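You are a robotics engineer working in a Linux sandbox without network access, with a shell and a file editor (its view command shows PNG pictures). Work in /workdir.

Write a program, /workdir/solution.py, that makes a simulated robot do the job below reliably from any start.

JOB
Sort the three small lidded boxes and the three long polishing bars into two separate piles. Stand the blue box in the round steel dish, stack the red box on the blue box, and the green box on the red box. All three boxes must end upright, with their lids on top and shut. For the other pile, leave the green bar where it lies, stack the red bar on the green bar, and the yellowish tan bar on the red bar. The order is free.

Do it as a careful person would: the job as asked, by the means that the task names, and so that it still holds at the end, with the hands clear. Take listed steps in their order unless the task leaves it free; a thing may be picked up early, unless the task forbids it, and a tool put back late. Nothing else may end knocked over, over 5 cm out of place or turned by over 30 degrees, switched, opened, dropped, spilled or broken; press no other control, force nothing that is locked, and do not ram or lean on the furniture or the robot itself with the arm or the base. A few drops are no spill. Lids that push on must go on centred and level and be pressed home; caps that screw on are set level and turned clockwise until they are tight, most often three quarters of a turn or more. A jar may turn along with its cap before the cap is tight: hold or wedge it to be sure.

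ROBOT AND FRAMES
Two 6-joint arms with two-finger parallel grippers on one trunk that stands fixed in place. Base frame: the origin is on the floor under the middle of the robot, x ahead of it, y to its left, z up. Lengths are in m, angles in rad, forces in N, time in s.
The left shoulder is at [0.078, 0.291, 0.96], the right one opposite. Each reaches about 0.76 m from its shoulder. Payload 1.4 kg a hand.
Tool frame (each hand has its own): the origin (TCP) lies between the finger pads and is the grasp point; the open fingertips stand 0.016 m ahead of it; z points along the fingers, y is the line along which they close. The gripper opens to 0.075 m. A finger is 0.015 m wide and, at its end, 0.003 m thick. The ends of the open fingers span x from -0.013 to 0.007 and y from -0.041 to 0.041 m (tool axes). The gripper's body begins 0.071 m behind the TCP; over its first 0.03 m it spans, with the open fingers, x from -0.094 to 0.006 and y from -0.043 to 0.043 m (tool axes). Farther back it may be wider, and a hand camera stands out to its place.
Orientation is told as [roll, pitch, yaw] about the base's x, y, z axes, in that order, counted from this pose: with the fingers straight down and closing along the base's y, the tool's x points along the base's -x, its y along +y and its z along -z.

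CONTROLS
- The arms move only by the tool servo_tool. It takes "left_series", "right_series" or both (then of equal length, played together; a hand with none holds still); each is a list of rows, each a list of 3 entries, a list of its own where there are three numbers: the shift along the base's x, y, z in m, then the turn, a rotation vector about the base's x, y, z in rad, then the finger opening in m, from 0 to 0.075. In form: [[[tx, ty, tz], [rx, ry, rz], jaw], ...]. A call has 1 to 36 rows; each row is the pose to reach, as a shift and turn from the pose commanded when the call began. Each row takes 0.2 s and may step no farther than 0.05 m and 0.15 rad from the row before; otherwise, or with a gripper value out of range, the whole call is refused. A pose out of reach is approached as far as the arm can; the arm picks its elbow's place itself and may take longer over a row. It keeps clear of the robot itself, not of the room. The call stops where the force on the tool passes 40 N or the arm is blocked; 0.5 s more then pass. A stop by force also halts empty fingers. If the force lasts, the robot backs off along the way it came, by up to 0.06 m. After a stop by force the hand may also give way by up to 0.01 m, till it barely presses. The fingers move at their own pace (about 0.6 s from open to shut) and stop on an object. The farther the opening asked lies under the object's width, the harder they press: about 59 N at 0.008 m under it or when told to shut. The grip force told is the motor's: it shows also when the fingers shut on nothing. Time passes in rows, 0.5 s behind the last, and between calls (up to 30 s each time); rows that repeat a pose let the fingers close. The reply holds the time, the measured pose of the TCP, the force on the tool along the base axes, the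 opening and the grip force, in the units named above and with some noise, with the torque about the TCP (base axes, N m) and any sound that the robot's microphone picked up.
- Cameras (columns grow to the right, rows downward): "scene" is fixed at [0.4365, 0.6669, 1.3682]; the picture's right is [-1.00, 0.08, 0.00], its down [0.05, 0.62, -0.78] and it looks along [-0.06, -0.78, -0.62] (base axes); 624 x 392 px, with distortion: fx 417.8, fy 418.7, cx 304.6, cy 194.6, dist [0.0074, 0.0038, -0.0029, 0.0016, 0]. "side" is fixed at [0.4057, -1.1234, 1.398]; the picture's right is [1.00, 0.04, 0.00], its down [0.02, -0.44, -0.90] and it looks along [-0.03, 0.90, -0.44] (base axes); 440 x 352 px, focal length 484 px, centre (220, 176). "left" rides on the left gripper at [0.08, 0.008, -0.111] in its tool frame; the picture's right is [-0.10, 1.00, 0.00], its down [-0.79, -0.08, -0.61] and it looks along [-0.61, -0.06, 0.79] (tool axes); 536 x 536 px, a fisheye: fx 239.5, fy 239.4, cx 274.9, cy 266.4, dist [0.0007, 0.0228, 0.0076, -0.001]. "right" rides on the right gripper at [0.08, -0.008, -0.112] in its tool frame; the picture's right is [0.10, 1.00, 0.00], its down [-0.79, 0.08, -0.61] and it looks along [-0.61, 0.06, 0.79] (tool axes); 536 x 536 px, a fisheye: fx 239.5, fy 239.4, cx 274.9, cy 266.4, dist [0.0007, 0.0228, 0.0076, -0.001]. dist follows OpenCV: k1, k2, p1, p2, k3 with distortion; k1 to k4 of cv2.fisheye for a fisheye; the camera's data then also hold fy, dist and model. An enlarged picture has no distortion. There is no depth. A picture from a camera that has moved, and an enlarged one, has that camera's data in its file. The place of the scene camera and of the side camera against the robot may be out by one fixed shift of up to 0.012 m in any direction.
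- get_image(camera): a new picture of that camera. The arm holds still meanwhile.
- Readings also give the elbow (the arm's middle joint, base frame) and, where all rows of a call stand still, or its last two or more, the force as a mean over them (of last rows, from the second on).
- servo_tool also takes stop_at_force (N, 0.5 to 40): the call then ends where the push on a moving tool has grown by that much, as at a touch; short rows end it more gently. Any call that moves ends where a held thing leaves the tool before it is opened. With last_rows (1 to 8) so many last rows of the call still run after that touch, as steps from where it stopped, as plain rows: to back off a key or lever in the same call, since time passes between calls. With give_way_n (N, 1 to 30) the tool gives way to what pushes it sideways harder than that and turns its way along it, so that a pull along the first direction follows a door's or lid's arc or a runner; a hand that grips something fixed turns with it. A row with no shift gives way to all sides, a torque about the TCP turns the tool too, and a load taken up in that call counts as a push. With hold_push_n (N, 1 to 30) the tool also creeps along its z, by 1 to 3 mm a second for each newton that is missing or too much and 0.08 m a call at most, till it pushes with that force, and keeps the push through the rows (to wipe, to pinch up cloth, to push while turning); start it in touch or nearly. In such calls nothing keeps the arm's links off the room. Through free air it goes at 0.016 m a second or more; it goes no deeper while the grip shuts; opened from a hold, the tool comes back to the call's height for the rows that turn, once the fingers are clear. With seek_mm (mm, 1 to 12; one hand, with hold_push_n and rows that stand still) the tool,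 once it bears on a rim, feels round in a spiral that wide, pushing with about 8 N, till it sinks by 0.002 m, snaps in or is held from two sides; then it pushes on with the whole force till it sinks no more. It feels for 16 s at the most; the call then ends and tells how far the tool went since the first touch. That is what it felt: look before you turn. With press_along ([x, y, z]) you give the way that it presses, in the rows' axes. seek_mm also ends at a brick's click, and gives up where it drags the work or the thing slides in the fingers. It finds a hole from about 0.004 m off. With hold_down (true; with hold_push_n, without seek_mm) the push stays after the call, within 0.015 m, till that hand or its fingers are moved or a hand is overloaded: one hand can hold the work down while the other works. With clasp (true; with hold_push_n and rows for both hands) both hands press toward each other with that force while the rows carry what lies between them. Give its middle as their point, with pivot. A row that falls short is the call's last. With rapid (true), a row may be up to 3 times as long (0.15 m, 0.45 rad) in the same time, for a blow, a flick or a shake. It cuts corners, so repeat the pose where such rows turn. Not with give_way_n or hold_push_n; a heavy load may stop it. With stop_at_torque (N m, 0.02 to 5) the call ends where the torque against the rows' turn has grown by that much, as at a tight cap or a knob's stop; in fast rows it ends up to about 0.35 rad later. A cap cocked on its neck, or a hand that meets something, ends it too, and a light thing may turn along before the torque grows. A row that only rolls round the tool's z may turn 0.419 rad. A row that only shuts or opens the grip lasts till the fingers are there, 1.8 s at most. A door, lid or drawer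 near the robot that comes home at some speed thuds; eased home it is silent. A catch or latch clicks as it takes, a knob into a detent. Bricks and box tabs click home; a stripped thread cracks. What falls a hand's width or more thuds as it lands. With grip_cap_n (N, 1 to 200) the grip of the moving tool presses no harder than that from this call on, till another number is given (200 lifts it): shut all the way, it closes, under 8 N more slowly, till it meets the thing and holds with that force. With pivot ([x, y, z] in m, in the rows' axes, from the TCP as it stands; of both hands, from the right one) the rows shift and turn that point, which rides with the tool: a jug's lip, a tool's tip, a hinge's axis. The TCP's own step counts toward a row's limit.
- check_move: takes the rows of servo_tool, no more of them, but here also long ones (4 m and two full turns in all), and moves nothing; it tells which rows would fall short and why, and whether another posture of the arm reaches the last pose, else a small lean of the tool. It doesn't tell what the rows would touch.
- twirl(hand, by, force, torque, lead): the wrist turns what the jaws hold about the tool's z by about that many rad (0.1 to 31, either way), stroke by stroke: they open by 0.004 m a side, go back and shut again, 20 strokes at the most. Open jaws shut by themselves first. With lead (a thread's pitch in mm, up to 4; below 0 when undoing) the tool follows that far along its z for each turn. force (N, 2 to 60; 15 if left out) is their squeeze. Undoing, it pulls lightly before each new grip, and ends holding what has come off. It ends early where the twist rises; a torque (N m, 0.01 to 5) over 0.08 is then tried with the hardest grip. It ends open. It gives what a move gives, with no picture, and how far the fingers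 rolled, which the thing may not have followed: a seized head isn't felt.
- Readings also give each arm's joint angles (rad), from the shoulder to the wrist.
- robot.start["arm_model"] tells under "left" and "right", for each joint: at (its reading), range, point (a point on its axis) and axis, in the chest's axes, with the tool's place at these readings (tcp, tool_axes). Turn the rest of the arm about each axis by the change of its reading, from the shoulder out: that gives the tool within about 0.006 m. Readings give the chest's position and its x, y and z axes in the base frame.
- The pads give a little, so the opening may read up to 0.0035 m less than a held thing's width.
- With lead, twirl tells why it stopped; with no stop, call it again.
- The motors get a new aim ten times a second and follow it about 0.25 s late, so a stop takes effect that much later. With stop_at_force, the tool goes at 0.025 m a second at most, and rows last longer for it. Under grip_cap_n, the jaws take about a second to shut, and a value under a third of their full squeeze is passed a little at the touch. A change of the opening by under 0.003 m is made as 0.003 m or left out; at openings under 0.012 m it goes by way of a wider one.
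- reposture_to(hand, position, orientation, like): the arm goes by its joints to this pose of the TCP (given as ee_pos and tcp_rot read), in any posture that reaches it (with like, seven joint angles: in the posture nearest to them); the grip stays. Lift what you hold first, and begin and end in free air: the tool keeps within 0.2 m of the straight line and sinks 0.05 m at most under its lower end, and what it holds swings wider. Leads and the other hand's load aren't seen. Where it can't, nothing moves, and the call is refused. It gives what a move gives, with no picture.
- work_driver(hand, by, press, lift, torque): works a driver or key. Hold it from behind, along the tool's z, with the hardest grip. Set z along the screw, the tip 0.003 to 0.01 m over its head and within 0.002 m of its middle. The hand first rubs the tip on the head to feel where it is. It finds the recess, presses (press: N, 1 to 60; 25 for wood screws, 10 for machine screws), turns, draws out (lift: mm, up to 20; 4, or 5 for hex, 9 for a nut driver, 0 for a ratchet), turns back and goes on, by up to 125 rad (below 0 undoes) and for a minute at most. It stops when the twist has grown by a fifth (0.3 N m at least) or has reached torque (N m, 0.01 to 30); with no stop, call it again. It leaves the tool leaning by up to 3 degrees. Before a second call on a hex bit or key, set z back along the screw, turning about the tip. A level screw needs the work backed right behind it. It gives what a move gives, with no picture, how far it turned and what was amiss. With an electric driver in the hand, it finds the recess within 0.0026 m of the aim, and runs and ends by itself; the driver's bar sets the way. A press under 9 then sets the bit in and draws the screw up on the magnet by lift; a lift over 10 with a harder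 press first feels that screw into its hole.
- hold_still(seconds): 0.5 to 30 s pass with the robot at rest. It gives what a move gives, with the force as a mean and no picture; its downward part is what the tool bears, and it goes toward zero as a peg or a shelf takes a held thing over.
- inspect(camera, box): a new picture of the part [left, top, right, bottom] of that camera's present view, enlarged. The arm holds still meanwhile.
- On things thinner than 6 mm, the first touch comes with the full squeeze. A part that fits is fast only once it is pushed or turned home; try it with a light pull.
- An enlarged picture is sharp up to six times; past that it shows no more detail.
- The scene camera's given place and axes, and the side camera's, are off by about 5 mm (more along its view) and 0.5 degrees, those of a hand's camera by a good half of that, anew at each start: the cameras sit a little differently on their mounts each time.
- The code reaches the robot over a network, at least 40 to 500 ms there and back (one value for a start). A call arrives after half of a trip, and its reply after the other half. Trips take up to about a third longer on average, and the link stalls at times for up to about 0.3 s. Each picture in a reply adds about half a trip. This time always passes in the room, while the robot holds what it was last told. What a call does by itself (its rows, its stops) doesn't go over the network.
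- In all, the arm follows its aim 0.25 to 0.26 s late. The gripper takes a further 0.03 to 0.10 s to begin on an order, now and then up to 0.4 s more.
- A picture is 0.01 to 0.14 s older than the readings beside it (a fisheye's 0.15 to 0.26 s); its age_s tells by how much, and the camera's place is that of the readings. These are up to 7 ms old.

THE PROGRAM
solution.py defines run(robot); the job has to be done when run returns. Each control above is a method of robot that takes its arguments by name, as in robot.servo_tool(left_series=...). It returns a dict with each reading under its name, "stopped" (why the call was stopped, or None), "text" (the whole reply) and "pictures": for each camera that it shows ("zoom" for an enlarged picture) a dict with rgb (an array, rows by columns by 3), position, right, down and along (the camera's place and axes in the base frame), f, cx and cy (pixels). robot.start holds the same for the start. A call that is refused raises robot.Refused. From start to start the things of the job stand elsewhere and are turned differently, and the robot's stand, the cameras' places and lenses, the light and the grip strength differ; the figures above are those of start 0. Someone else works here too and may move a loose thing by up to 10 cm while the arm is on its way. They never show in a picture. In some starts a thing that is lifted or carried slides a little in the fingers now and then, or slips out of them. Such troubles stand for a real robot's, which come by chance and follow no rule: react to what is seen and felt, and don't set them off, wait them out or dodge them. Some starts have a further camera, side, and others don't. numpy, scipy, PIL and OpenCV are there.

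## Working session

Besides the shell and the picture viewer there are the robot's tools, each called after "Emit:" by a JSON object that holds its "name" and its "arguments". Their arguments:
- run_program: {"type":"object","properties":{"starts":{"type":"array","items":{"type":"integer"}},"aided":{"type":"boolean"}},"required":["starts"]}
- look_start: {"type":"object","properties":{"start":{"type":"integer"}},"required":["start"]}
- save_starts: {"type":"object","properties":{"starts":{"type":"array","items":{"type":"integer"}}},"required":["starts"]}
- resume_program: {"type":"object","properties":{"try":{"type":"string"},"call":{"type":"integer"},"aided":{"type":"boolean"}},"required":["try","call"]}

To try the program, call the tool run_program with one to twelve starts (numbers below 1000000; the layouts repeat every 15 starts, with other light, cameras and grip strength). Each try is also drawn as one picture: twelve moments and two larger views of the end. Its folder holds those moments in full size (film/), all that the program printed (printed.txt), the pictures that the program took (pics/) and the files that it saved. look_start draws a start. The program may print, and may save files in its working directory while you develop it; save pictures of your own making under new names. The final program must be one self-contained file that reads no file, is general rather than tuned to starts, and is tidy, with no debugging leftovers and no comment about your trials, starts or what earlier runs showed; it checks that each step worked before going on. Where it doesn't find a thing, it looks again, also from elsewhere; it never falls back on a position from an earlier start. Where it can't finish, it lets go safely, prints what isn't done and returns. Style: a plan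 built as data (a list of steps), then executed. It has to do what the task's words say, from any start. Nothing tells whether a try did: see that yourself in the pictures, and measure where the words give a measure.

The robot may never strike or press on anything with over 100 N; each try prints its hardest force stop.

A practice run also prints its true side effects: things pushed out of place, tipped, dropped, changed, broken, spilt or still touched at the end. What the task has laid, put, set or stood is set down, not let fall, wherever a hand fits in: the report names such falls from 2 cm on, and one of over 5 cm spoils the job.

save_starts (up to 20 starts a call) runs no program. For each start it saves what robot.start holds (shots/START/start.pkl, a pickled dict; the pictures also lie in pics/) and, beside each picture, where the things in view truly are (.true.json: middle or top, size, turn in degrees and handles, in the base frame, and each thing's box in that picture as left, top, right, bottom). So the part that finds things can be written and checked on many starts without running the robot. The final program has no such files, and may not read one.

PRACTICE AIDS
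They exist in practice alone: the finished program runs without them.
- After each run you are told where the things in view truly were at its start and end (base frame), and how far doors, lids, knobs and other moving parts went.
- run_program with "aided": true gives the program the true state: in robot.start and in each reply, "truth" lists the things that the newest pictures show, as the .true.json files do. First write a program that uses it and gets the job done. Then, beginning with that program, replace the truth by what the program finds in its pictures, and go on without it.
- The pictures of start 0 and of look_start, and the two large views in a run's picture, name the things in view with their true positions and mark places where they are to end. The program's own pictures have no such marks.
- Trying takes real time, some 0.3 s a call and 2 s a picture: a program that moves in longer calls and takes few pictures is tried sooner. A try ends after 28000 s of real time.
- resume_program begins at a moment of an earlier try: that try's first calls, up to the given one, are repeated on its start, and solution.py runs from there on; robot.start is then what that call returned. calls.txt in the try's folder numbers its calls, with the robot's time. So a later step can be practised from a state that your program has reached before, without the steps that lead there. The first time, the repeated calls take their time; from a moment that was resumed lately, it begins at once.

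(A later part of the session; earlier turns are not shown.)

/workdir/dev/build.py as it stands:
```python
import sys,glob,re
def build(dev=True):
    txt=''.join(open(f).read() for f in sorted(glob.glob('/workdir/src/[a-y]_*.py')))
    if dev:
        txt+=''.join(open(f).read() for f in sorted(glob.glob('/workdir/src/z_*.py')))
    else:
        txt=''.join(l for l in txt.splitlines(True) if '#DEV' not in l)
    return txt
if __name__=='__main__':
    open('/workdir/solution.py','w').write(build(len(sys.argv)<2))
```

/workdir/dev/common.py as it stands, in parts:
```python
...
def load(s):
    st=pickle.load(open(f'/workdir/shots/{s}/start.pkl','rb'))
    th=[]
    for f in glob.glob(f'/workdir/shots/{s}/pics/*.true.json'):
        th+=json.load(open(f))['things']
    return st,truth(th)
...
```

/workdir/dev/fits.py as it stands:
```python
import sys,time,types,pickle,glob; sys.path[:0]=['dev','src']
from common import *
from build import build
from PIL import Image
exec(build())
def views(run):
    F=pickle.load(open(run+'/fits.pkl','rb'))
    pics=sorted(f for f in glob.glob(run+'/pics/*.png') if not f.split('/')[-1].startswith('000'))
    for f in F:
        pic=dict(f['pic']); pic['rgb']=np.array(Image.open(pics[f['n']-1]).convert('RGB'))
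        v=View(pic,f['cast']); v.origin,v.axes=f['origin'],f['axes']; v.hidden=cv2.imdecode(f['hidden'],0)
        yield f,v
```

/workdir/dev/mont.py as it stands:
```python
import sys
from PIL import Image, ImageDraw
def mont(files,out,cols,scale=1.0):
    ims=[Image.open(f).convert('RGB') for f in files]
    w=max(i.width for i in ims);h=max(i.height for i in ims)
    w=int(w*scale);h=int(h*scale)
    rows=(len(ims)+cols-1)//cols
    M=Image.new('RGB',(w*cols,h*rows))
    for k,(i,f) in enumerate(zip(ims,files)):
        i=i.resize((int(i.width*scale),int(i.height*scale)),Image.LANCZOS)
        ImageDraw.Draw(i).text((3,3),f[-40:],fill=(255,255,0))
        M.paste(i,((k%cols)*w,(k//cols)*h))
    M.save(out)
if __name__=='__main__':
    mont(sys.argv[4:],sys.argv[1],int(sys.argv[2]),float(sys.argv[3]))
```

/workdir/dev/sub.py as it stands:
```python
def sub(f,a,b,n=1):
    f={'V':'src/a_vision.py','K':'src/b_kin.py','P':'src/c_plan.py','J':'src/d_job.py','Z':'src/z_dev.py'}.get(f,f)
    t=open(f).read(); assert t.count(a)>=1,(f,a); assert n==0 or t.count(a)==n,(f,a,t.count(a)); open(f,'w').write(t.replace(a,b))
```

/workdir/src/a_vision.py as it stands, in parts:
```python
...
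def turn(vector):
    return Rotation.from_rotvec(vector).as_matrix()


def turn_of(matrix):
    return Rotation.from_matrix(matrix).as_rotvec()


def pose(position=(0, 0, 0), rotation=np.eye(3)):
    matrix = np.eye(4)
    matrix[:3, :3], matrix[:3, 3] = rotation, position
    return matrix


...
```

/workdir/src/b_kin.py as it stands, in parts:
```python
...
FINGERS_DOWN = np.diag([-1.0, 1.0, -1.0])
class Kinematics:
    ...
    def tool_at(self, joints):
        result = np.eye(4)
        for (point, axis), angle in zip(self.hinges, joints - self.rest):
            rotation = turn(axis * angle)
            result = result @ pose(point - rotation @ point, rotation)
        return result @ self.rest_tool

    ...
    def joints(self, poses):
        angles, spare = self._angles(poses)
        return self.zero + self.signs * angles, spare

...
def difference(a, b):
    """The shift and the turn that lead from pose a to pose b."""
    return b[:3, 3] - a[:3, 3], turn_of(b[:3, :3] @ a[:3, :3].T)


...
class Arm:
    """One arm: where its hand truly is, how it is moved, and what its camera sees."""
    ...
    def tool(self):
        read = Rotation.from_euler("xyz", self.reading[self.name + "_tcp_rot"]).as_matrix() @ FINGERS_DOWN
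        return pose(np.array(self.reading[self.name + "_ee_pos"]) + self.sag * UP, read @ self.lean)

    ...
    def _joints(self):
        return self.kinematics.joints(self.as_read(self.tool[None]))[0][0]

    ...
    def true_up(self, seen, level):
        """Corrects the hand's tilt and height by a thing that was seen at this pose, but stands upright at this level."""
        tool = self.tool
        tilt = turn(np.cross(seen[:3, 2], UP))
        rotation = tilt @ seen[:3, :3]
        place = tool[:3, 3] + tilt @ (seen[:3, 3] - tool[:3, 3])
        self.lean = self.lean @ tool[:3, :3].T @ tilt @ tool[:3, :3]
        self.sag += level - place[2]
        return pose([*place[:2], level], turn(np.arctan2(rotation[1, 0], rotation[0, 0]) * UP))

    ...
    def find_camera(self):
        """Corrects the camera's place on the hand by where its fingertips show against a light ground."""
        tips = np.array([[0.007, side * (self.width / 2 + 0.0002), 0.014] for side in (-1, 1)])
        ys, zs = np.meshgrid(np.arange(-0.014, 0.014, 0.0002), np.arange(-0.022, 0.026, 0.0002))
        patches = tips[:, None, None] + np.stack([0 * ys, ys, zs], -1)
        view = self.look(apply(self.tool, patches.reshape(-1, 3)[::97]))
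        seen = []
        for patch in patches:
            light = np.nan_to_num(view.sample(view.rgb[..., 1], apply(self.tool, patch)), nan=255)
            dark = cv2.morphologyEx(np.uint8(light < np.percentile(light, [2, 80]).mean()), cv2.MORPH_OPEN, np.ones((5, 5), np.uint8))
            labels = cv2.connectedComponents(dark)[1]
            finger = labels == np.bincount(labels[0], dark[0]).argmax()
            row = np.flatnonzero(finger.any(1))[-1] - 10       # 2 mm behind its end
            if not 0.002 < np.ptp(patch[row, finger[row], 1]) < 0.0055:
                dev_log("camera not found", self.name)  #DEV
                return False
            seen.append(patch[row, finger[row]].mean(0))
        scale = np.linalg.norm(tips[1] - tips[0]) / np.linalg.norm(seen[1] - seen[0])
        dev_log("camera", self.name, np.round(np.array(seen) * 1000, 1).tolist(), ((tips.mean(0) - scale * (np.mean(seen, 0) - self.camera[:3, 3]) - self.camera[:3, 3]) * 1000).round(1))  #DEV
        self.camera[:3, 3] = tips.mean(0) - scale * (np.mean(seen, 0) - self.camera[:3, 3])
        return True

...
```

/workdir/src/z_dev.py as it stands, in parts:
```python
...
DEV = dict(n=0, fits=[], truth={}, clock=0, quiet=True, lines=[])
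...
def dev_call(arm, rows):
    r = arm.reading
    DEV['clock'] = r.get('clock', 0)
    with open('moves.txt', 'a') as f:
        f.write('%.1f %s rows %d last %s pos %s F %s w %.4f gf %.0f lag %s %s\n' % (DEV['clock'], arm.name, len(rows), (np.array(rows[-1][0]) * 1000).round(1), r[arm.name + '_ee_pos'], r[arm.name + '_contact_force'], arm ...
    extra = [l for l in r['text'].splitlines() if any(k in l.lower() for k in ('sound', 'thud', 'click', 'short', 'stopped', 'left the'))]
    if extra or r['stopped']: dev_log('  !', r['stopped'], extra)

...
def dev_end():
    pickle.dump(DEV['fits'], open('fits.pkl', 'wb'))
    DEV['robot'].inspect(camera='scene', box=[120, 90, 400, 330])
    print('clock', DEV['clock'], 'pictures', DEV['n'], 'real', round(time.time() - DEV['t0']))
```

View /workdir/view/a.png

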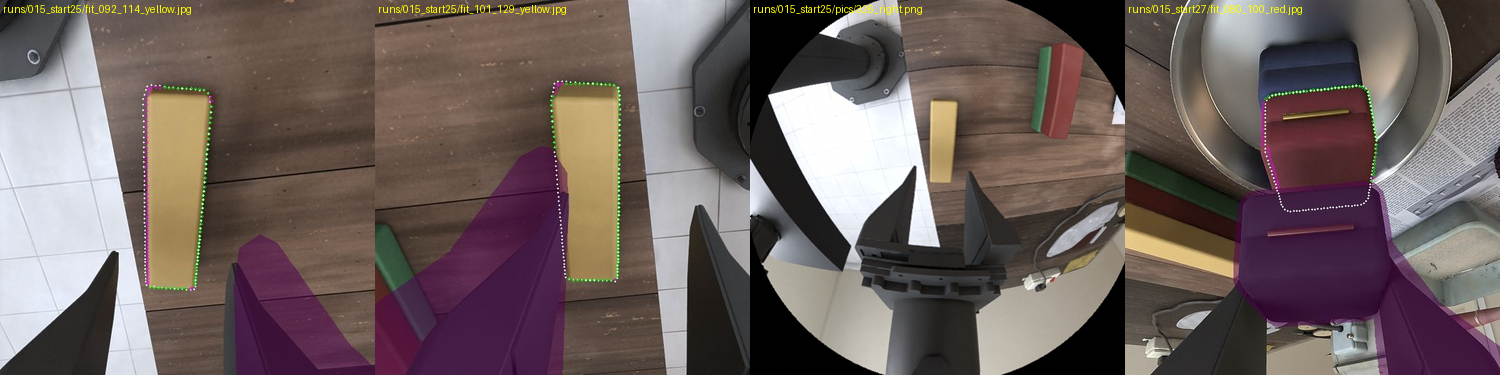

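```bash
cd /workdir; python - <<'E'
exec(open('dev/sub.py').read())
sub('K',"self.lean = self.lean @ tool[:3, :3].T @ tilt @ tool[:3, :3]","self.lean = self.lean @ turn(turn_of(tool[:3, :3].T @ tilt @ tool[:3, :3]))")
E
cat > solution.py <<'E'
import numpy as np
def run(robot):
    def show(tag, r):
        print(tag, r['clock'], r['left_ee_pos'], r['left_tcp_rot'], r['left_joint angles'], r['left_contact_force'], r['stopped'] or '')
    print(robot.start['arm_model']['left']['range'] if 'arm_model' in robot.start else '')
    show('start', robot.start)
    for i in range(5):
        show('hold', robot.hold_still(seconds=0.5))
    for d in ([0, 0, 0], [0, 0, 0.005], [0, 0, 0.005], [0, 0, -0.005]):
        show(str(d), robot.servo_tool(left_series=[[d, [0, 0, 0], 0.047]] * 3))
        show('hold', robot.hold_still(seconds=0.5))
        show('hold', robot.hold_still(seconds=1.5))
E
```

```text
(no output)
```

Emit:
{"name": "resume_program", "arguments": {"try": "015_start23", "call": 165, "aided": true}}

```text
start 23: the program ran to its end; ended at 364 s after 17 calls; force stops 0; side effects: ring box is still touched; ring box lid is still touched; picture: runs/016_start23/film.png
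truly, at the start (base frame, m): ring box middle [0.401, -0.015, 0.77], turned 67.0 degrees; steel parts dish middle [0.582, 0.019, 0.781], turned -3.0 degrees; ring box middle [0.456, 0.153, 0.77], turned -23.0 degrees; blue ring box lid middle [0.401, -0.015, 0.791], turned to -0.0 degrees (shut 0.0, open 95.0); ring box middle [0.507, 0.316, 0.77], turned -53.0 degrees; red ring box lid middle [0.456, 0.153, 0.791], turned to -0.0 degrees (shut 0.0, open 95.0); red rouge bar middle [0.43, -0.1, 0.772], turned 90.0 degrees; green compound bar middle [0.554, -0.21, 0.772], turned 31.0 degrees; new tan compound bar middle [0.407, -0.192, 0.772], turned -68.0 degrees; green ring box lid middle [0.507, 0.316, 0.791], turned to -0.0 degrees (shut 0.0, open 95.0); mid-size patterned cast silver ring middle [0.67, 0.278, 0.77], turned 174.0 degrees; small cast silver signet ring middle [0.666, 0.316, 0.768], turned -119.0 degrees; casting dish middle [0.685, 0.3, 0.769], turned 94.0 degrees; small narrow plain cast silver ring middle [0.704, 0.268, 0.768], turned -27.0 degrees; mid-size cast silver signet ring middle [0.703, 0.301, 0.769], turned 40.0 degrees; large wide plain cast silver ring middle [0.698, 0.333, 0.769], turned 107.0 degrees
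truly, at the end (base frame, m): ring box middle [0.582, 0.019, 0.784], turned 63.0 degrees; steel parts dish middle [0.582, 0.019, 0.781], turned -3.0 degrees; ring box middle [0.583, 0.02, 0.851], turned -116.0 degrees; blue ring box lid middle [0.583, 0.019, 0.805], turned to -0.0 degrees (shut 0.0, open 95.0); ring box middle [0.507, 0.316, 0.77], turned -53.0 degrees; red ring box lid middle [0.582, 0.022, 0.872], turned to 0.0 degrees (shut 0.0, open 95.0); red rouge bar middle [0.556, -0.21, 0.796], turned -149.0 degrees; green compound bar middle [0.554, -0.21, 0.772], turned 31.0 degrees; new tan compound bar middle [0.56, -0.211, 0.82], turned -149.0 degrees; red polishing mop middle [0.765, 0.106, 0.769], turned 90.0 degrees; mid-size patterned cast silver ring middle [0.67, 0.278, 0.77], turned 174.0 degrees; small narrow plain cast silver ring middle [0.704, 0.268, 0.768], turned -27.0 degrees; lower newspaper sheet middle [0.858, 0.01, 0.76], its own corners [[1.055, -0.141, 0.76], [1.031, 0.188, 0.76], [0.662, 0.161, 0.761], [0.686, -0.169, 0.761]], 100% lying open; upper newspaper sheet middle [0.86, 0.032, 0.761], its own corners [[1.057, -0.136, 0.761], [1.048, 0.209, 0.765], [0.663, 0.2, 0.764], [0.672, -0.145, 0.766]], 100% lying open; dust tray middle [0.871, -0.029, 0.783], turned 93.0 degrees; casting dish middle [0.685, 0.3, 0.769], turned 94.0 degrees
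truly, parts that move: blue ring box lid turns from 0 (shut) to 95 (open) degrees: -0 at the start, -0 to 0.1 on the way, -0 at the end; red ring box lid turns from 0 (shut) to 95 (open) degrees: -0 at the start, -0 to -0 on the way, 0 at the end; green ring box lid turns from 0 (shut) to 95 (open) degrees: -0 at the start, -0 to -0 on the way, -0 at the end; sanding spindle turns from 0 (shut) to 360 (open) degrees: 0 at the start, 0 to 0 on the way, 0 at the end
[[-2.58309, 3.01942], [-1.53589, 2.05949], [0.0, 0.0], [0.03491, 3.05433], [-1.53589, 1.53589], [0.03491, 3.10669], [-2.05949, 2.05949]]
start 334.2 [0.5845, 0.0119, 0.868] [-0.039, -0.667, -0.487] [0.492, 0.946, 0.0, 0.986, 0.543, 1.536, 0.003] [3.3, -2.1, -0.8] 
hold 335.7 [0.5845, 0.012, 0.868] [-0.039, -0.667, -0.487] [0.492, 0.946, 0.0, 0.986, 0.543, 1.536, 0.003] [3.9, -2.4, -0.8] 
hold 337.2 [0.5846, 0.012, 0.8681] [-0.039, -0.667, -0.487] [0.492, 0.946, 0.0, 0.986, 0.543, 1.536, 0.003] [3.4, -1.9, -1.4] 
hold 338.8 [0.5846, 0.0121, 0.8682] [-0.039, -0.667, -0.487] [0.492, 0.946, 0.0, 0.986, 0.543, 1.536, 0.003] [3.9, -1.8, -0.7] 
hold 340.3 [0.5847, 0.0122, 0.8683] [-0.039, -0.667, -0.487] [0.492, 0.946, 0.0, 0.986, 0.543, 1.536, 0.003] [3.5, -2.0, -1.4] 
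hold 341.8 [0.5847, 0.0122, 0.8684] [-0.039, -0.667, -0.487] [0.492, 0.946, 0.0, 0.986, 0.543, 1.536, 0.003] [2.7, -1.7, -0.6] 
[0, 0, 0] 343.3 [0.5847, 0.0123, 0.8685] [-0.039, -0.667, -0.487] [0.492, 0.946, 0.0, 0.986, 0.543, 1.536, 0.003] [3.2, -2.1, -1.0] 
hold 344.8 [0.5848, 0.0124, 0.8685] [-0.039, -0.667, -0.487] [0.492, 0.946, 0.0, 0.986, 0.543, 1.536, 0.003] [4.0, -3.4, -0.8] 
hold 347.3 [0.5848, 0.0123, 0.8686] [-0.039, -0.667, -0.485] [0.492, 0.944, 0.0, 0.986, 0.543, 1.536, 0.003] [2.7, -2.0, -0.2] 
[0, 0, 0.005] 348.9 [0.5838, 0.0127, 0.8695] [-0.039, -0.663, -0.487] [0.492, 0.944, 0.0, 0.983, 0.552, 1.536, 0.003] [-1.6, 0.3, -2.3] 
hold 350.4 [0.5839, 0.0127, 0.8697] [-0.039, -0.663, -0.485] [0.492, 0.944, 0.0, 0.983, 0.552, 1.536, 0.003] [-2.0, 0.2, -2.5] 
hold 352.9 [0.5841, 0.0127, 0.87] [-0.038, -0.665, -0.485] [0.492, 0.942, 0.0, 0.983, 0.552, 1.536, 0.003] [-1.5, 0.3, -1.2] 
[0, 0, 0.005] 354.5 [0.5832, 0.0134, 0.8717] [-0.038, -0.658, -0.485] [0.49, 0.942, 0.0, 0.974, 0.565, 1.536, 0.003] [-0.7, 0.1, -2.1] 
hold 356.0 [0.5833, 0.0133, 0.872] [-0.038, -0.66, -0.485] [0.49, 0.942, 0.0, 0.974, 0.565, 1.536, 0.003] [-0.5, 0.2, -2.0] 
hold 358.6 [0.5834, 0.0132, 0.8725] [-0.038, -0.66, -0.485] [0.49, 0.941, 0.0, 0.974, 0.565, 1.536, 0.003] [-0.6, -0.8, -2.8] 
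[0, 0, -0.005] 360.2 [0.5839, 0.013, 0.8725] [-0.038, -0.661, -0.485] [0.49, 0.942, 0.0, 0.972, 0.564, 1.536, 0.003] [1.2, 0.3, -1.2] 
hold 361.7 [0.5839, 0.013, 0.8727] [-0.038, -0.661, -0.485] [0.49, 0.942, 0.0, 0.972, 0.564, 1.536, 0.003] [1.7, -1.4, -1.8] 
hold 364.3 [0.584, 0.013, 0.8728] [-0.038, -0.663, -0.485] [0.49, 0.942, 0.0, 0.972, 0.564, 1.536, 0.003] [1.6, -0.8, -1.8]
```

```bash
cd /workdir; python - <<'E'
exec(open('dev/sub.py').read())
sub('Z',"    extra = [l for","    DEV.setdefault('calls', []).append(dict(arm=arm.name, clock=DEV['clock'], rows=rows, lag=arm.lag.copy(), q=r[arm.name + '_joint angles'], mine=arm._joints(), pos=r[arm.name + '_ee_pos'], rot=r[arm.name + '_tcp_rot'], F=r[arm.name + '_contact_force'], text=r['text'][:300]))\n    extra = [l for")
sub('Z',"    pickle.dump(DEV['fits']","    pickle.dump(DEV['calls'], open('calls.pkl', 'wb'))\n    pickle.dump(DEV['fits']")
sub('K',"(self.width / 2 + 0.0002), 0.014]","(self.width / 2 + 0.0002), 0.0098]")
sub('K',"np.arange(-0.022, 0.026, 0.0002)","np.arange(-0.018, 0.03, 0.0002)")
E
python dev/build.py; cat > dev/t_k.py <<'E'
exec(open("dev/fits.py").read())
np.set_printoptions(precision=3,suppress=True,linewidth=200)
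st,T=load(23); arm=Arm(types.SimpleNamespace(start=st),'left'); K=arm.kinematics
print(K.upper,K.fore,K.wrist_link,K.wrist_in_tool,K.shoulder)
for p in (-0.5,-0.6,-0.667,-0.75,-0.8,-0.85):
    P=pose([0.5845,0.0119,0.868],Rotation.from_euler('xyz',[-0.039,p,-0.487]).as_matrix()@FINGERS_DOWN)
    q,sp=K.joints(P[None]); print(p,q[0],sp,[x.round(4) for x in difference(P,K.tool_at(q[0]))])
for s in (13,24):
    pics=sorted(glob.glob(f'runs/015_start{s}/pics/*zoom.png'))[:2]; print(pics)
E
python dev/t_k.py; python dev/mont.py view/a.png 2 0.6 $(ls runs/015_start13/pics/*zoom.png | sed -n 2p) $(ls runs/015_start24/pics/*zoom.png | sed -n 2p)
```

```text
0.2640267755815733 0.2522777718653501 (3.153439708754102e-05+0.07398862196565385j) [-0.044 -0.    -0.166] (0.019953299999999993+0.9599j)
-0.5 [0.492 1.299 0.24  1.103 1.534 0.004] [-0.005] [array([-0.004,  0.002, -0.001]), array([ 0., -0.,  0.])]
-0.6 [0.492 1.033 0.794 0.714 1.535 0.004] [0.02] [array([0., 0., 0.]), array([ 0., -0.,  0.])]
-0.667 [0.492 0.944 0.989 0.541 1.535 0.004] [0.036] [array([0., 0., 0.]), array([ 0., -0.,  0.])]
-0.75 [0.492 0.866 1.174 0.351 1.536 0.004] [0.055] [array([0., 0., 0.]), array([ 0., -0.,  0.])]
-0.8 [0.492 0.829 1.268 0.244 1.536 0.004] [0.067] [array([ 0.,  0., -0.]), array([ 0., -0.,  0.])]
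-0.85 [0.492 0.799 1.353 0.139 1.536 0.004] [0.078] [array([ 0.,  0., -0.]), array([ 0., -0.,  0.])]
['runs/015_start13/pics/009_zoom.png', 'runs/015_start13/pics/010_zoom.png']
['runs/015_start24/pics/011_zoom.png', 'runs/015_start24/pics/012_zoom.png']
```

View /workdir/view/a.png

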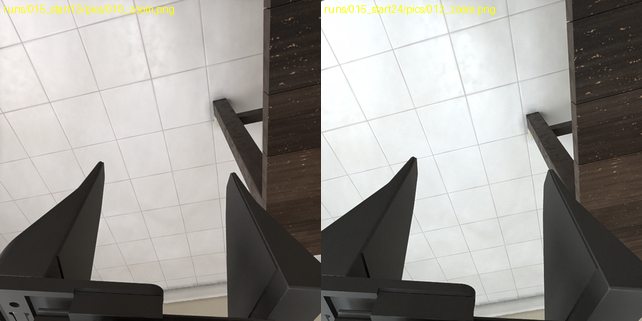

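Emit:
{"name": "run_program", "arguments": {"starts": [23,27], "aided": true}}

```text
start 23: the program ran to its end; ended at 420 s after 210 calls; force stops 0; side effects: none; picture: runs/017_start23/film.png
truly, at the start (base frame, m): ring box middle [0.401, -0.015, 0.77], turned 67.0 degrees; steel parts dish middle [0.582, 0.019, 0.781], turned -3.0 degrees; ring box middle [0.456, 0.153, 0.77], turned -23.0 degrees; blue ring box lid middle [0.401, -0.015, 0.791], turned to -0.0 degrees (shut 0.0, open 95.0); ring box middle [0.507, 0.316, 0.77], turned -53.0 degrees; red ring box lid middle [0.456, 0.153, 0.791], turned to -0.0 degrees (shut 0.0, open 95.0); red rouge bar middle [0.43, -0.1, 0.772], turned 90.0 degrees; green compound bar middle [0.554, -0.21, 0.772], turned 31.0 degrees; new tan compound bar middle [0.407, -0.192, 0.772], turned -68.0 degrees; green ring box lid middle [0.507, 0.316, 0.791], turned to -0.0 degrees (shut 0.0, open 95.0); mid-size patterned cast silver ring middle [0.67, 0.278, 0.77], turned 174.0 degrees; small cast silver signet ring middle [0.666, 0.316, 0.768], turned -119.0 degrees; casting dish middle [0.685, 0.3, 0.769], turned 94.0 degrees; small narrow plain cast silver ring middle [0.704, 0.268, 0.768], turned -27.0 degrees; mid-size cast silver signet ring middle [0.703, 0.301, 0.769], turned 40.0 degrees; large wide plain cast silver ring middle [0.698, 0.333, 0.769], turned 107.0 degrees
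truly, at the end (base frame, m): ring box middle [0.579, 0.018, 0.784], turned 78.0 degrees; steel parts dish middle [0.582, 0.019, 0.781], turned -3.0 degrees; ring box middle [0.59, 0.016, 0.821], turned -101.0 degrees; blue ring box lid middle [0.579, 0.018, 0.805], turned to -0.0 degrees (shut 0.0, open 95.0); ring box middle [0.595, 0.016, 0.858], turned -101.0 degrees; red ring box lid middle [0.59, 0.016, 0.842], turned to -0.0 degrees (shut 0.0, open 95.0); red rouge bar middle [0.556, -0.209, 0.796], turned -149.0 degrees; green compound bar middle [0.554, -0.21, 0.772], turned 31.0 degrees; new tan compound bar middle [0.559, -0.211, 0.82], turned -149.0 degrees
truly, parts that move: blue ring box lid turns from 0 (shut) to 95 (open) degrees: -0 at the start, -0 to -0 on the way, -0 at the end; red ring box lid turns from 0 (shut) to 95 (open) degrees: -0 at the start, -0 to 0.1 on the way, -0 at the end; green ring box lid turns from 0 (shut) to 95 (open) degrees: -0 at the start, -0 to 0.1 on the way, -0 at the end; sanding spindle turns from 0 (shut) to 360 (open) degrees: 0 at the start, 0 to 0 on the way, 0 at the end
clock 419.0 pictures 79 real 297

start 27: the program ran to its end; ended at 347 s after 201 calls; force stops 0; side effects: none; picture: runs/017_start27/film.png
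truly, at the start (base frame, m): ring box middle [0.407, 0.002, 0.77], turned -164.0 degrees; steel parts dish middle [0.58, 0.04, 0.781], turned 90.0 degrees; ring box middle [0.438, 0.087, 0.77], turned 145.0 degrees; blue ring box lid middle [0.407, 0.002, 0.791], turned to -0.0 degrees (shut 0.0, open 95.0); ring box middle [0.482, 0.314, 0.77], turned 54.0 degrees; red ring box lid middle [0.438, 0.087, 0.791], turned to -0.0 degrees (shut 0.0, open 95.0); red rouge bar middle [0.423, -0.11, 0.772], turned -67.0 degrees; green compound bar middle [0.555, -0.112, 0.772], turned -95.0 degrees; new tan compound bar middle [0.466, -0.308, 0.772], turned -73.0 degrees; green ring box lid middle [0.482, 0.314, 0.791], turned to -0.0 degrees (shut 0.0, open 95.0); mid-size patterned cast silver ring middle [0.67, 0.278, 0.77], turned 174.0 degrees
truly, at the end (base frame, m): ring box middle [0.58, 0.039, 0.784], turned 132.0 degrees; steel parts dish middle [0.58, 0.04, 0.781], turned 90.0 degrees; ring box middle [0.582, 0.04, 0.821], turned 43.0 degrees; blue ring box lid middle [0.58, 0.039, 0.805], turned to -0.0 degrees (shut 0.0, open 95.0); ring box middle [0.584, 0.039, 0.858], turned 42.0 degrees; red ring box lid middle [0.583, 0.04, 0.842], turned to -0.0 degrees (shut 0.0, open 95.0); red rouge bar middle [0.554, -0.113, 0.796], turned -96.0 degrees; green compound bar middle [0.555, -0.112, 0.772], turned -96.0 degrees; new tan compound bar middle [0.553, -0.112, 0.82], turned -95.0 degrees
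truly, parts that move: blue ring box lid turns from 0 (shut) to 95 (open) degrees: -0 at the start, -0 to -0 on the way, -0 at the end; red ring box lid turns from 0 (shut) to 95 (open) degrees: -0 at the start, -0 to -0 on the way, -0 at the end; green ring box lid turns from 0 (shut) to 95 (open) degrees: -0 at the start, -0 to -0 on the way, -0 at the end; sanding spindle turns from 0 (shut) to 360 (open) degrees: 0 at the start, 0 to 0 on the way, 0 at the end
clock 346.8 pictures 74 real 260
```

```bash
cd /workdir; cat > dev/t_calls.py <<'E'
import pickle,sys,numpy as np
np.set_printoptions(precision=1,suppress=True,linewidth=200)
C=pickle.load(open(f'runs/{sys.argv[1]}/calls.pkl','rb')); a,b=float(sys.argv[2]),float(sys.argv[3])
prev={}
for c in C:
    p=prev.get(c['arm']); prev[c['arm']]=c
    if p and a<=c['clock']<=b:
        print('%.0f n%d'%(c['clock'],len(c['rows'])),'cmd',np.array(c['rows'][-1][0])*1000,np.degrees(c['rows'][-1][1]),'got',(np.array(c['pos'])-p['pos'])*1000,'dq',((c['mine']-p['mine'])*1000).round()[1:4],'lag',(c['lag']*1000).round()[1:4],'q',(c['mine']*1000).round()[1:4],'F',np.array(c['F']).round())
E
grep -v neighbour runs/017_start23/log.txt | grep -B9 "placed red box" | cut -c1-150; T=$(grep "placed red box" runs/017_start23/log.txt | cut -c2-4); python dev/t_calls.py 017_start23 $((T-42)) $((T-3))
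```

```text
[300 #56] hold red box q 0.93 ends 0.97 change(tool) [ 0.1 -0.  -0.1] [-0.2  0.1 -0.2] y -0.2 err [-2.1 -7.5  7.1] tilt 3.0 true (2, 0.1)
[306 #57] locate blue box [((0.47), ([0.591, 0.008])), ((0.04), ([ 0.655, -0.011])), ((0.03), ([ 0.617, -0.028]))]
[306 #58] hold red box q 0.99 ends 1.00 change(tool) [-0.4 -0.2  0.7] [ 0.8 -0.3  0.5] y -0.3 err [ 0.7 -8.4 11. ] tilt 3.8 true (2, 0.0)
[306 #58] measure blue box [0.5856 0.0093] yaw 76 q 0.77 share 0.78 lean [-1.  -0.8  0.7] sag -10.0 err [ 6.6 -9.1  0. ] yaw -1.6
[314 #59] hold red box q 1.00 ends 1.00 change(tool) [ 0.2  0.1 -0.4] [-0.3  0.2 -0.4] y -0.2 err [-0.2 -9.8 -0.4] tilt 0.5 true (2, 0.0)
[314 #59] measure blue box [0.5838 0.0086] yaw 76 q 0.84 share 0.69 lean [-1.  -0.8  0.7] sag -9.5 err [ 4.8 -9.9  0. ] yaw -1.8
[314 #59]   off [-1.1  0.4 -0.1] [ 0.2 -0.4 -0.5]
[317 #60]   touch -4.0000000000000036 [ 5.8 -2.4  0.6] [5.1, -3.4, 2.6] (([0.59 , 0.016, 0.832]), 0)
[325 #61] measure red box [0.5917 0.0053] yaw -14 q 1.00 share 1.00 lean [-0.5  1.5  0.3] sag -11.5 err [  1.7 -10.7   0. ] yaw -2.9
[325 #61] placed red box [-1.3 -8.5]
286 n11 cmd [ -4.3   2.1 -57.6] [-0.6  1.9 -0. ] got [  0.4  -0.7 -49.5] dq [  85.   64. -160.] lag [ -5.   3. -11.] q [ 785. 1582.  817.] F [-0. -0.  2.]
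289 n3 cmd [0 0 0] [0. 0. 0.] got [-0.6 -0.1 -0.2] dq [ 1. -3.  5.] lag [13.  4. -3.] q [ 787. 1579.  822.] F [-4.  3.  3.]
291 n7 cmd [ 5.6 -3.4 32.3] [-0.9 -1.4  0. ] got [-0.2  0.4 17.7] dq [-34. -19.  56.] lag [13.  4. -3.] q [ 753. 1560.  878.] F [ 0. -1. -3.]
295 n8 cmd [-1.2  0.8 70.1] [ 0.  0. -0.] got [-0.5  1.1 70.5] dq [-109. -115.  224.] lag [-16.  -7.   6.] q [ 644. 1445. 1102.] F [ 0. -0. -2.]
300 n16 cmd [ 66.8 -59.8  -7.1] [  1.   -0.6 -39.6] got [ 66.6 -60.1   1.9] dq [  42.  -47. -473.] lag [-13.  -8.   5.] q [ 686. 1398.  629.] F [-6.  2.  0.]
305 n16 cmd [ 57.3 -68.1   1.7] [ -0.1  -0.3 -40.1] got [ 57.7 -71.1   2.9] dq [ 199. -319. -120.] lag [11. -8. -4.] q [ 885. 1079.  508.] F [-13.   7.  -1.]
306 n3 cmd [-0.4 -1.3  0.5] [ 0.5 -0.1  0.5] got [ 0.3 -0.4  0.8] dq [  7. -18.  17.] lag [ 15. -15.   9.] q [ 892. 1061.  525.] F [-11.   6.  -0.]
310 n4 cmd [ 6.1 -0.3  3.4] [1.3 1.  2.1] got [ 7.5 -1.3  4. ] dq [  68. -150.  109.] lag [13. -8.  2.] q [959. 910. 634.] F [-10.   5.  -1.]
312 n6 cmd [ -0.1   4.5 -21.9] [0.5 0.2 0. ] got [ -0.7   3.4 -20.2] dq [  6.  67. -66.] lag [10. -3.  4.] q [965. 977. 568.] F [-1.  0.  1.]
314 n3 cmd [-1.2 -6.2  4. ] [-0.8  0.1 -0.9] got [-0.3 -3.4  1.3] dq [  4. -11.   5.] lag [12.  2. -2.] q [969. 965. 573.] F [-7.  4.  0.]
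317 n10 cmd [ -2.3   1.6 -25. ] [ 0.5 -0.2 -0.4] got [  4.7  -2.  -16.5] dq [  11.   59. -100.] lag [ 9. -2.  1.] q [ 980. 1024.  474.] F [ 5. -3.  3.]
320 n3 cmd [0 0 0] [0. 0. 0.] got [-1.2  1.  -1. ] dq [ 0. -0.  7.] lag [ 8. 18.  4.] q [ 981. 1024.  481.] F [ 1. -1.  1.]
```

```bash
cd /workdir; wc -l src/*.py; cat src/a_vision.py
```

```text
  231 src/a_vision.py
  272 src/b_kin.py
  159 src/c_plan.py
  442 src/d_job.py
   82 src/z_dev.py
 1186 total
import itertools
from dataclasses import dataclass, field

import cv2
import numpy as np
from scipy.spatial.transform import Rotation

BENCH_Z = 0.76
UP = np.array([0.0, 0.0, 1.0])


def unit(v):
    return v / np.linalg.norm(v, axis=-1, keepdims=True)


def turn(vector):
    return Rotation.from_rotvec(vector).as_matrix()


def turn_of(matrix):
    return Rotation.from_matrix(matrix).as_rotvec()


def pose(position=(0, 0, 0), rotation=np.eye(3)):
    matrix = np.eye(4)
    matrix[:3, :3], matrix[:3, 3] = rotation, position
    return matrix


def apply(matrix, points):
    return points @ matrix[:3, :3].T + matrix[:3, 3]


def ramp(value, low, high):
    return np.clip((value - low) / (high - low), 0.0, 1.0)


def rounded_block(half, radius, count=400):
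    k = np.arange(count) + 0.5
    z, angle = 1 - 2 * k / count, k * np.pi * (3 - np.sqrt(5))
    ways = np.c_[np.sqrt(1 - z * z) * np.cos(angle), np.sqrt(1 - z * z) * np.sin(angle), z]
    return np.sign(ways) * (np.array(half) - radius) + radius * ways


def circle(radius, z, count=72):
    angle = np.linspace(0, 2 * np.pi, count, endpoint=False)
    return np.c_[radius * np.cos(angle), radius * np.sin(angle), np.full(count, z)]


class View:
    def __init__(self, picture, cast=(0.0, 0.0)):
        self.picture = picture
        self.origin = np.array(picture["position"], float)
        self.axes = np.array([picture["right"], picture["down"], picture["along"]], float)
        self.rgb = cv2.GaussianBlur(picture["rgb"].astype(np.float32), (0, 0), 0.7) + 5
        self.cast = cast
        self.maps = {}
        self.hidden = np.zeros(self.rgb.shape[:2], np.uint8)

    def project(self, points):
        pic = self.picture
        x, y, z = np.moveaxis((points - self.origin) @ self.axes.T, -1, 0)
        k = pic.get("dist")
        if pic.get("model") == "fisheye":
            r = np.hypot(x, y) + 1e-9
            a = np.arctan2(r, z)
            scale = np.where(a < 1.1, a * np.polyval([*k[::-1], 1], a * a), 9 * a) / r
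            x, y = x * scale, y * scale
        else:
            x, y = x / np.maximum(z, 1e-3), y / np.maximum(z, 1e-3)
            if k is not None:
                q = np.minimum(x * x + y * y, 2.0)
                scale = np.polyval([k[4], k[1], k[0], 1], q)
                x, y = (x * scale + 2 * k[2] * x * y + k[3] * (q + 2 * x * x),
                        y * scale + 2 * k[3] * x * y + k[2] * (q + 2 * y * y))
        pixels = np.stack([pic["f"] * x + pic["cx"], pic.get("fy", pic["f"]) * y + pic["cy"]], -1)
        return np.clip(pixels - 0.5, -5000, 5000)

    def chroma(self):
        red, green, blue = np.moveaxis(np.log(self.rgb), -1, 0)
        return red - green - self.cast[0], blue - green - self.cast[1], green

    def likeness(self, colour):
        if colour not in self.maps:
            u, v, light = self.chroma()
            w = 0.87 * u + v
            if colour == "red":
                m = ramp(w, 0.05, 0.4) * ramp(u - v, 0.1, 0.3)
            elif colour == "blue":
                m = ramp(w, 0.03, 0.2) * ramp(v - u, -0.25, 0.05)
            elif colour == "green":
                m = ramp(-w, 0.08, 0.4) * ramp(-u - 0.2 * v, -0.05, 0.15)
            elif colour in ("yellow", "brass"):
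                m = ramp(-w, 0.04, 0.24) * ramp(u, -0.12, -0.02) * ramp(-v, 0.12, 0.25)
                m = m * ramp(light, 3.6, 4.1) if colour == "yellow" else m
            elif colour == "steel":
                m = ramp(light, np.log(60), np.log(130)) * ramp(0.45 - np.abs(u - v), 0, 0.2) * ramp(0.2 - np.abs(w), 0, 0.1)
            elif colour == "bright":
                m = light
            self.maps[colour] = m.astype(np.float32)
        return np.where(self.hidden > 0, np.float32(np.nan), self.maps[colour])

    def sample(self, image, points):
        pixels = self.project(points).astype(np.float32)
        flat = pixels.reshape(-1, pixels.shape[-2], 2)
        values = cv2.remap(image, flat, None, cv2.INTER_LINEAR, borderValue=(np.nan,) * 4)
        return values.reshape(pixels.shape[:-1] + image.shape[2:])

    def outline(self, cloud, count):
        middle = cloud.mean(0)
        along = unit(middle - self.origin)
        first = unit(np.cross(along, self.axes[1] + 0.01))
        rays = cloud - self.origin
        flat = np.c_[rays @ first, rays @ np.cross(along, first)] / (rays @ along)[:, None]
        loop = cv2.convexHull(flat.astype(np.float32), returnPoints=False).ravel()
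        loop = np.r_[loop, loop[0]]
        run = np.r_[0, np.cumsum(np.linalg.norm(np.diff(flat[loop], axis=0), axis=1))]
        at = (np.arange(count) + 0.5) / count * run[-1]
        piece = np.searchsorted(run, at) - 1
        a, b = cloud[loop[piece]], cloud[loop[piece + 1]]
        points = a + (b - a) * ((at - run[piece]) / np.diff(run)[piece])[:, None]
        outward = unit(np.cross(b - a, points - self.origin))
        return points, outward * np.sign(np.sum(outward * (points - middle), 1))[:, None]

    def hide(self, cloud, margin=0.002):
        points, outward = self.outline(cloud, 60)
        cv2.fillPoly(self.hidden, [self.project(points + margin * outward).round().astype(np.int32)], 1)

    def frame(self, cloud, margin=0.02):
        """The square of the picture that holds these points."""
        points, outward = self.outline(cloud, 40)
        pixels = self.project(points + margin * outward)
        middle, half = (pixels.min(0) + pixels.max(0)) / 2, max(np.ptp(pixels, axis=0).max() / 2, 20)
        size = np.array(self.rgb.shape[1::-1])
        return [int(v) for v in (*np.clip(middle - half, 0, size - 40), *np.clip(middle + half, 40, size))]

    def pixel_size(self, point):
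        return np.linalg.norm(point - self.origin) / self.picture["f"]


def colour_cast(picture):
    """The tint of camera and light, told from the wood of the bench top."""
    view = View(picture)
    spots = np.stack(np.meshgrid(np.arange(0.38, 0.62, 0.01), np.arange(-0.35, 0.35, 0.01), BENCH_Z), -1)[:, :, 0]
    red, blue = (view.sample(channel, spots) for channel in view.chroma()[:2])
    wood = red - blue > np.nanpercentile(red - blue, 35)
    return np.median(red[wood]) - 0.21, np.median(blue[wood]) + 0.17


def probes(view, cloud):
    points, outward = view.outline(cloud, 32)
    middle = cloud.mean(0)
    gap = max(0.003, 1.5 * view.pixel_size(middle))
    inner = np.r_[points - gap * outward, (points[::2] + middle) / 2]
    return inner, points + (gap + 0.002) * outward


def match(view, image, inner, outer):
    """Inside minus outside."""
    a, b = view.sample(image, inner), view.sample(image, outer)
    seen_a, seen_b = np.isfinite(a).sum(-1), np.isfinite(b).sum(-1)
    return np.nansum(a, -1) / (seen_a + 0.1 * (a.shape[-1] - seen_a) + 1) - np.nansum(b, -1) / (seen_b + 1)


def search(view, colour, cloud, rotations, z, area, cell=0.005):
    image = view.likeness(colour)
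    xs, ys = np.arange(area[0], area[1], cell), np.arange(area[2], area[3], cell)
    grid = np.stack([*np.meshgrid(xs, ys), np.full((len(ys), len(xs)), z)], -1)
    mask = cv2.blur(np.nan_to_num(view.sample(np.nan_to_num(image, nan=1), grid)), (4, 4)) > 0.45
    tile = (np.arange(len(ys))[:, None] // 24) * 1000 + np.arange(len(xs)) // 24
    found = []
    for key in np.unique(tile[mask]):
        spots = grid[mask & (tile == key)]
        middle = spots.mean(0)
        best = (-1, None)
        for rotation in rotations:
            inner, outer = probes(view, cloud @ rotation.T + middle)
            shift = (spots - middle)[:, None]
            score = match(view, image, inner + shift, outer + shift)
            if score.max() > best[0]:
                best = (score.max(), pose(spots[score.argmax()], rotation))
        found.append(best)
    return sorted(found, key=lambda item: -item[0])


@dataclass
class Fit:
    """A pose found by fitting an outline, and how each stretch of that outline fared."""
    pose: np.ndarray
    outward: np.ndarray
    seen: np.ndarray       # in the picture and not hidden
    good: np.ndarray       # lying on an edge

    @property
    def quality(self):
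        return self.good.sum() / max(self.seen.sum(), 1)

    @property
    def share(self):
        return self.seen.mean()


def fit(view, colour, cloud, guess, slack, reach=0.008):
    image = view.likeness(colour)
    pixel = view.pixel_size(guess[:3, 3])
    frame = np.kron(np.eye(2), guess[:3, :3])
    prior = frame @ np.diag(1 / np.square(slack)) @ frame.T
    now = guess.copy()
    for span in np.geomspace(max(reach, 4 * pixel), max(0.0015, 3 * pixel), 8):
        points, outward = view.outline(apply(now, cloud), 120)
        step = span / 12
        offsets = np.arange(-16, 17) * step
        profile = view.sample(image, points[:, None] + offsets[:, None] * outward[:, None])
        window = np.lib.stride_tricks.sliding_window_view(profile, 9, axis=1)
        drop = np.nan_to_num(window @ (np.array([1, 2, 3, 3, 0, -3, -3, -2, -1]) / 9))
        peak = (drop * (1 - 0.4 * (offsets[4:-4] / span) ** 2))[:, 1:-1].argmax(1) + 1
        before, top, after = (drop[np.arange(len(peak)), peak + k] for k in (-1, 0, 1))
        error = offsets[peak + 4] + step * np.clip((before - after) / (2 * (before + after - 2 * top) - 1e-6), -1, 1)
        seen = np.isfinite(profile[:, 8:-8]).all(1)
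        weight = seen * ramp(top, 0.1, 0.4)
        jacobian = np.c_[outward, np.cross(points - now[:3, 3], outward)]
        offset = np.r_[now[:3, 3] - guess[:3, 3], turn_of(now[:3, :3] @ guess[:3, :3].T)]
        change = np.zeros(6)
        for _ in range(4):
            w = weight / (1 + ((error - jacobian @ change) / (span / 3)) ** 2) ** 2 / max(2 * pixel, 0.001) ** 2
            change = np.linalg.solve(jacobian.T * w @ jacobian + prior, jacobian.T @ (w * error) - prior @ offset)
        now = pose(now[:3, 3] + change[:3], turn(change[3:]) @ now[:3, :3])
    rest = error - jacobian @ change
    good = (weight > 0.3) & (np.abs(rest) < max(0.0008, 1.2 * pixel))
    dev_fit(view, colour, cloud, guess, slack, now, points, outward, error, good, seen, rest)  #DEV
    return Fit(now, outward, seen, good)
```

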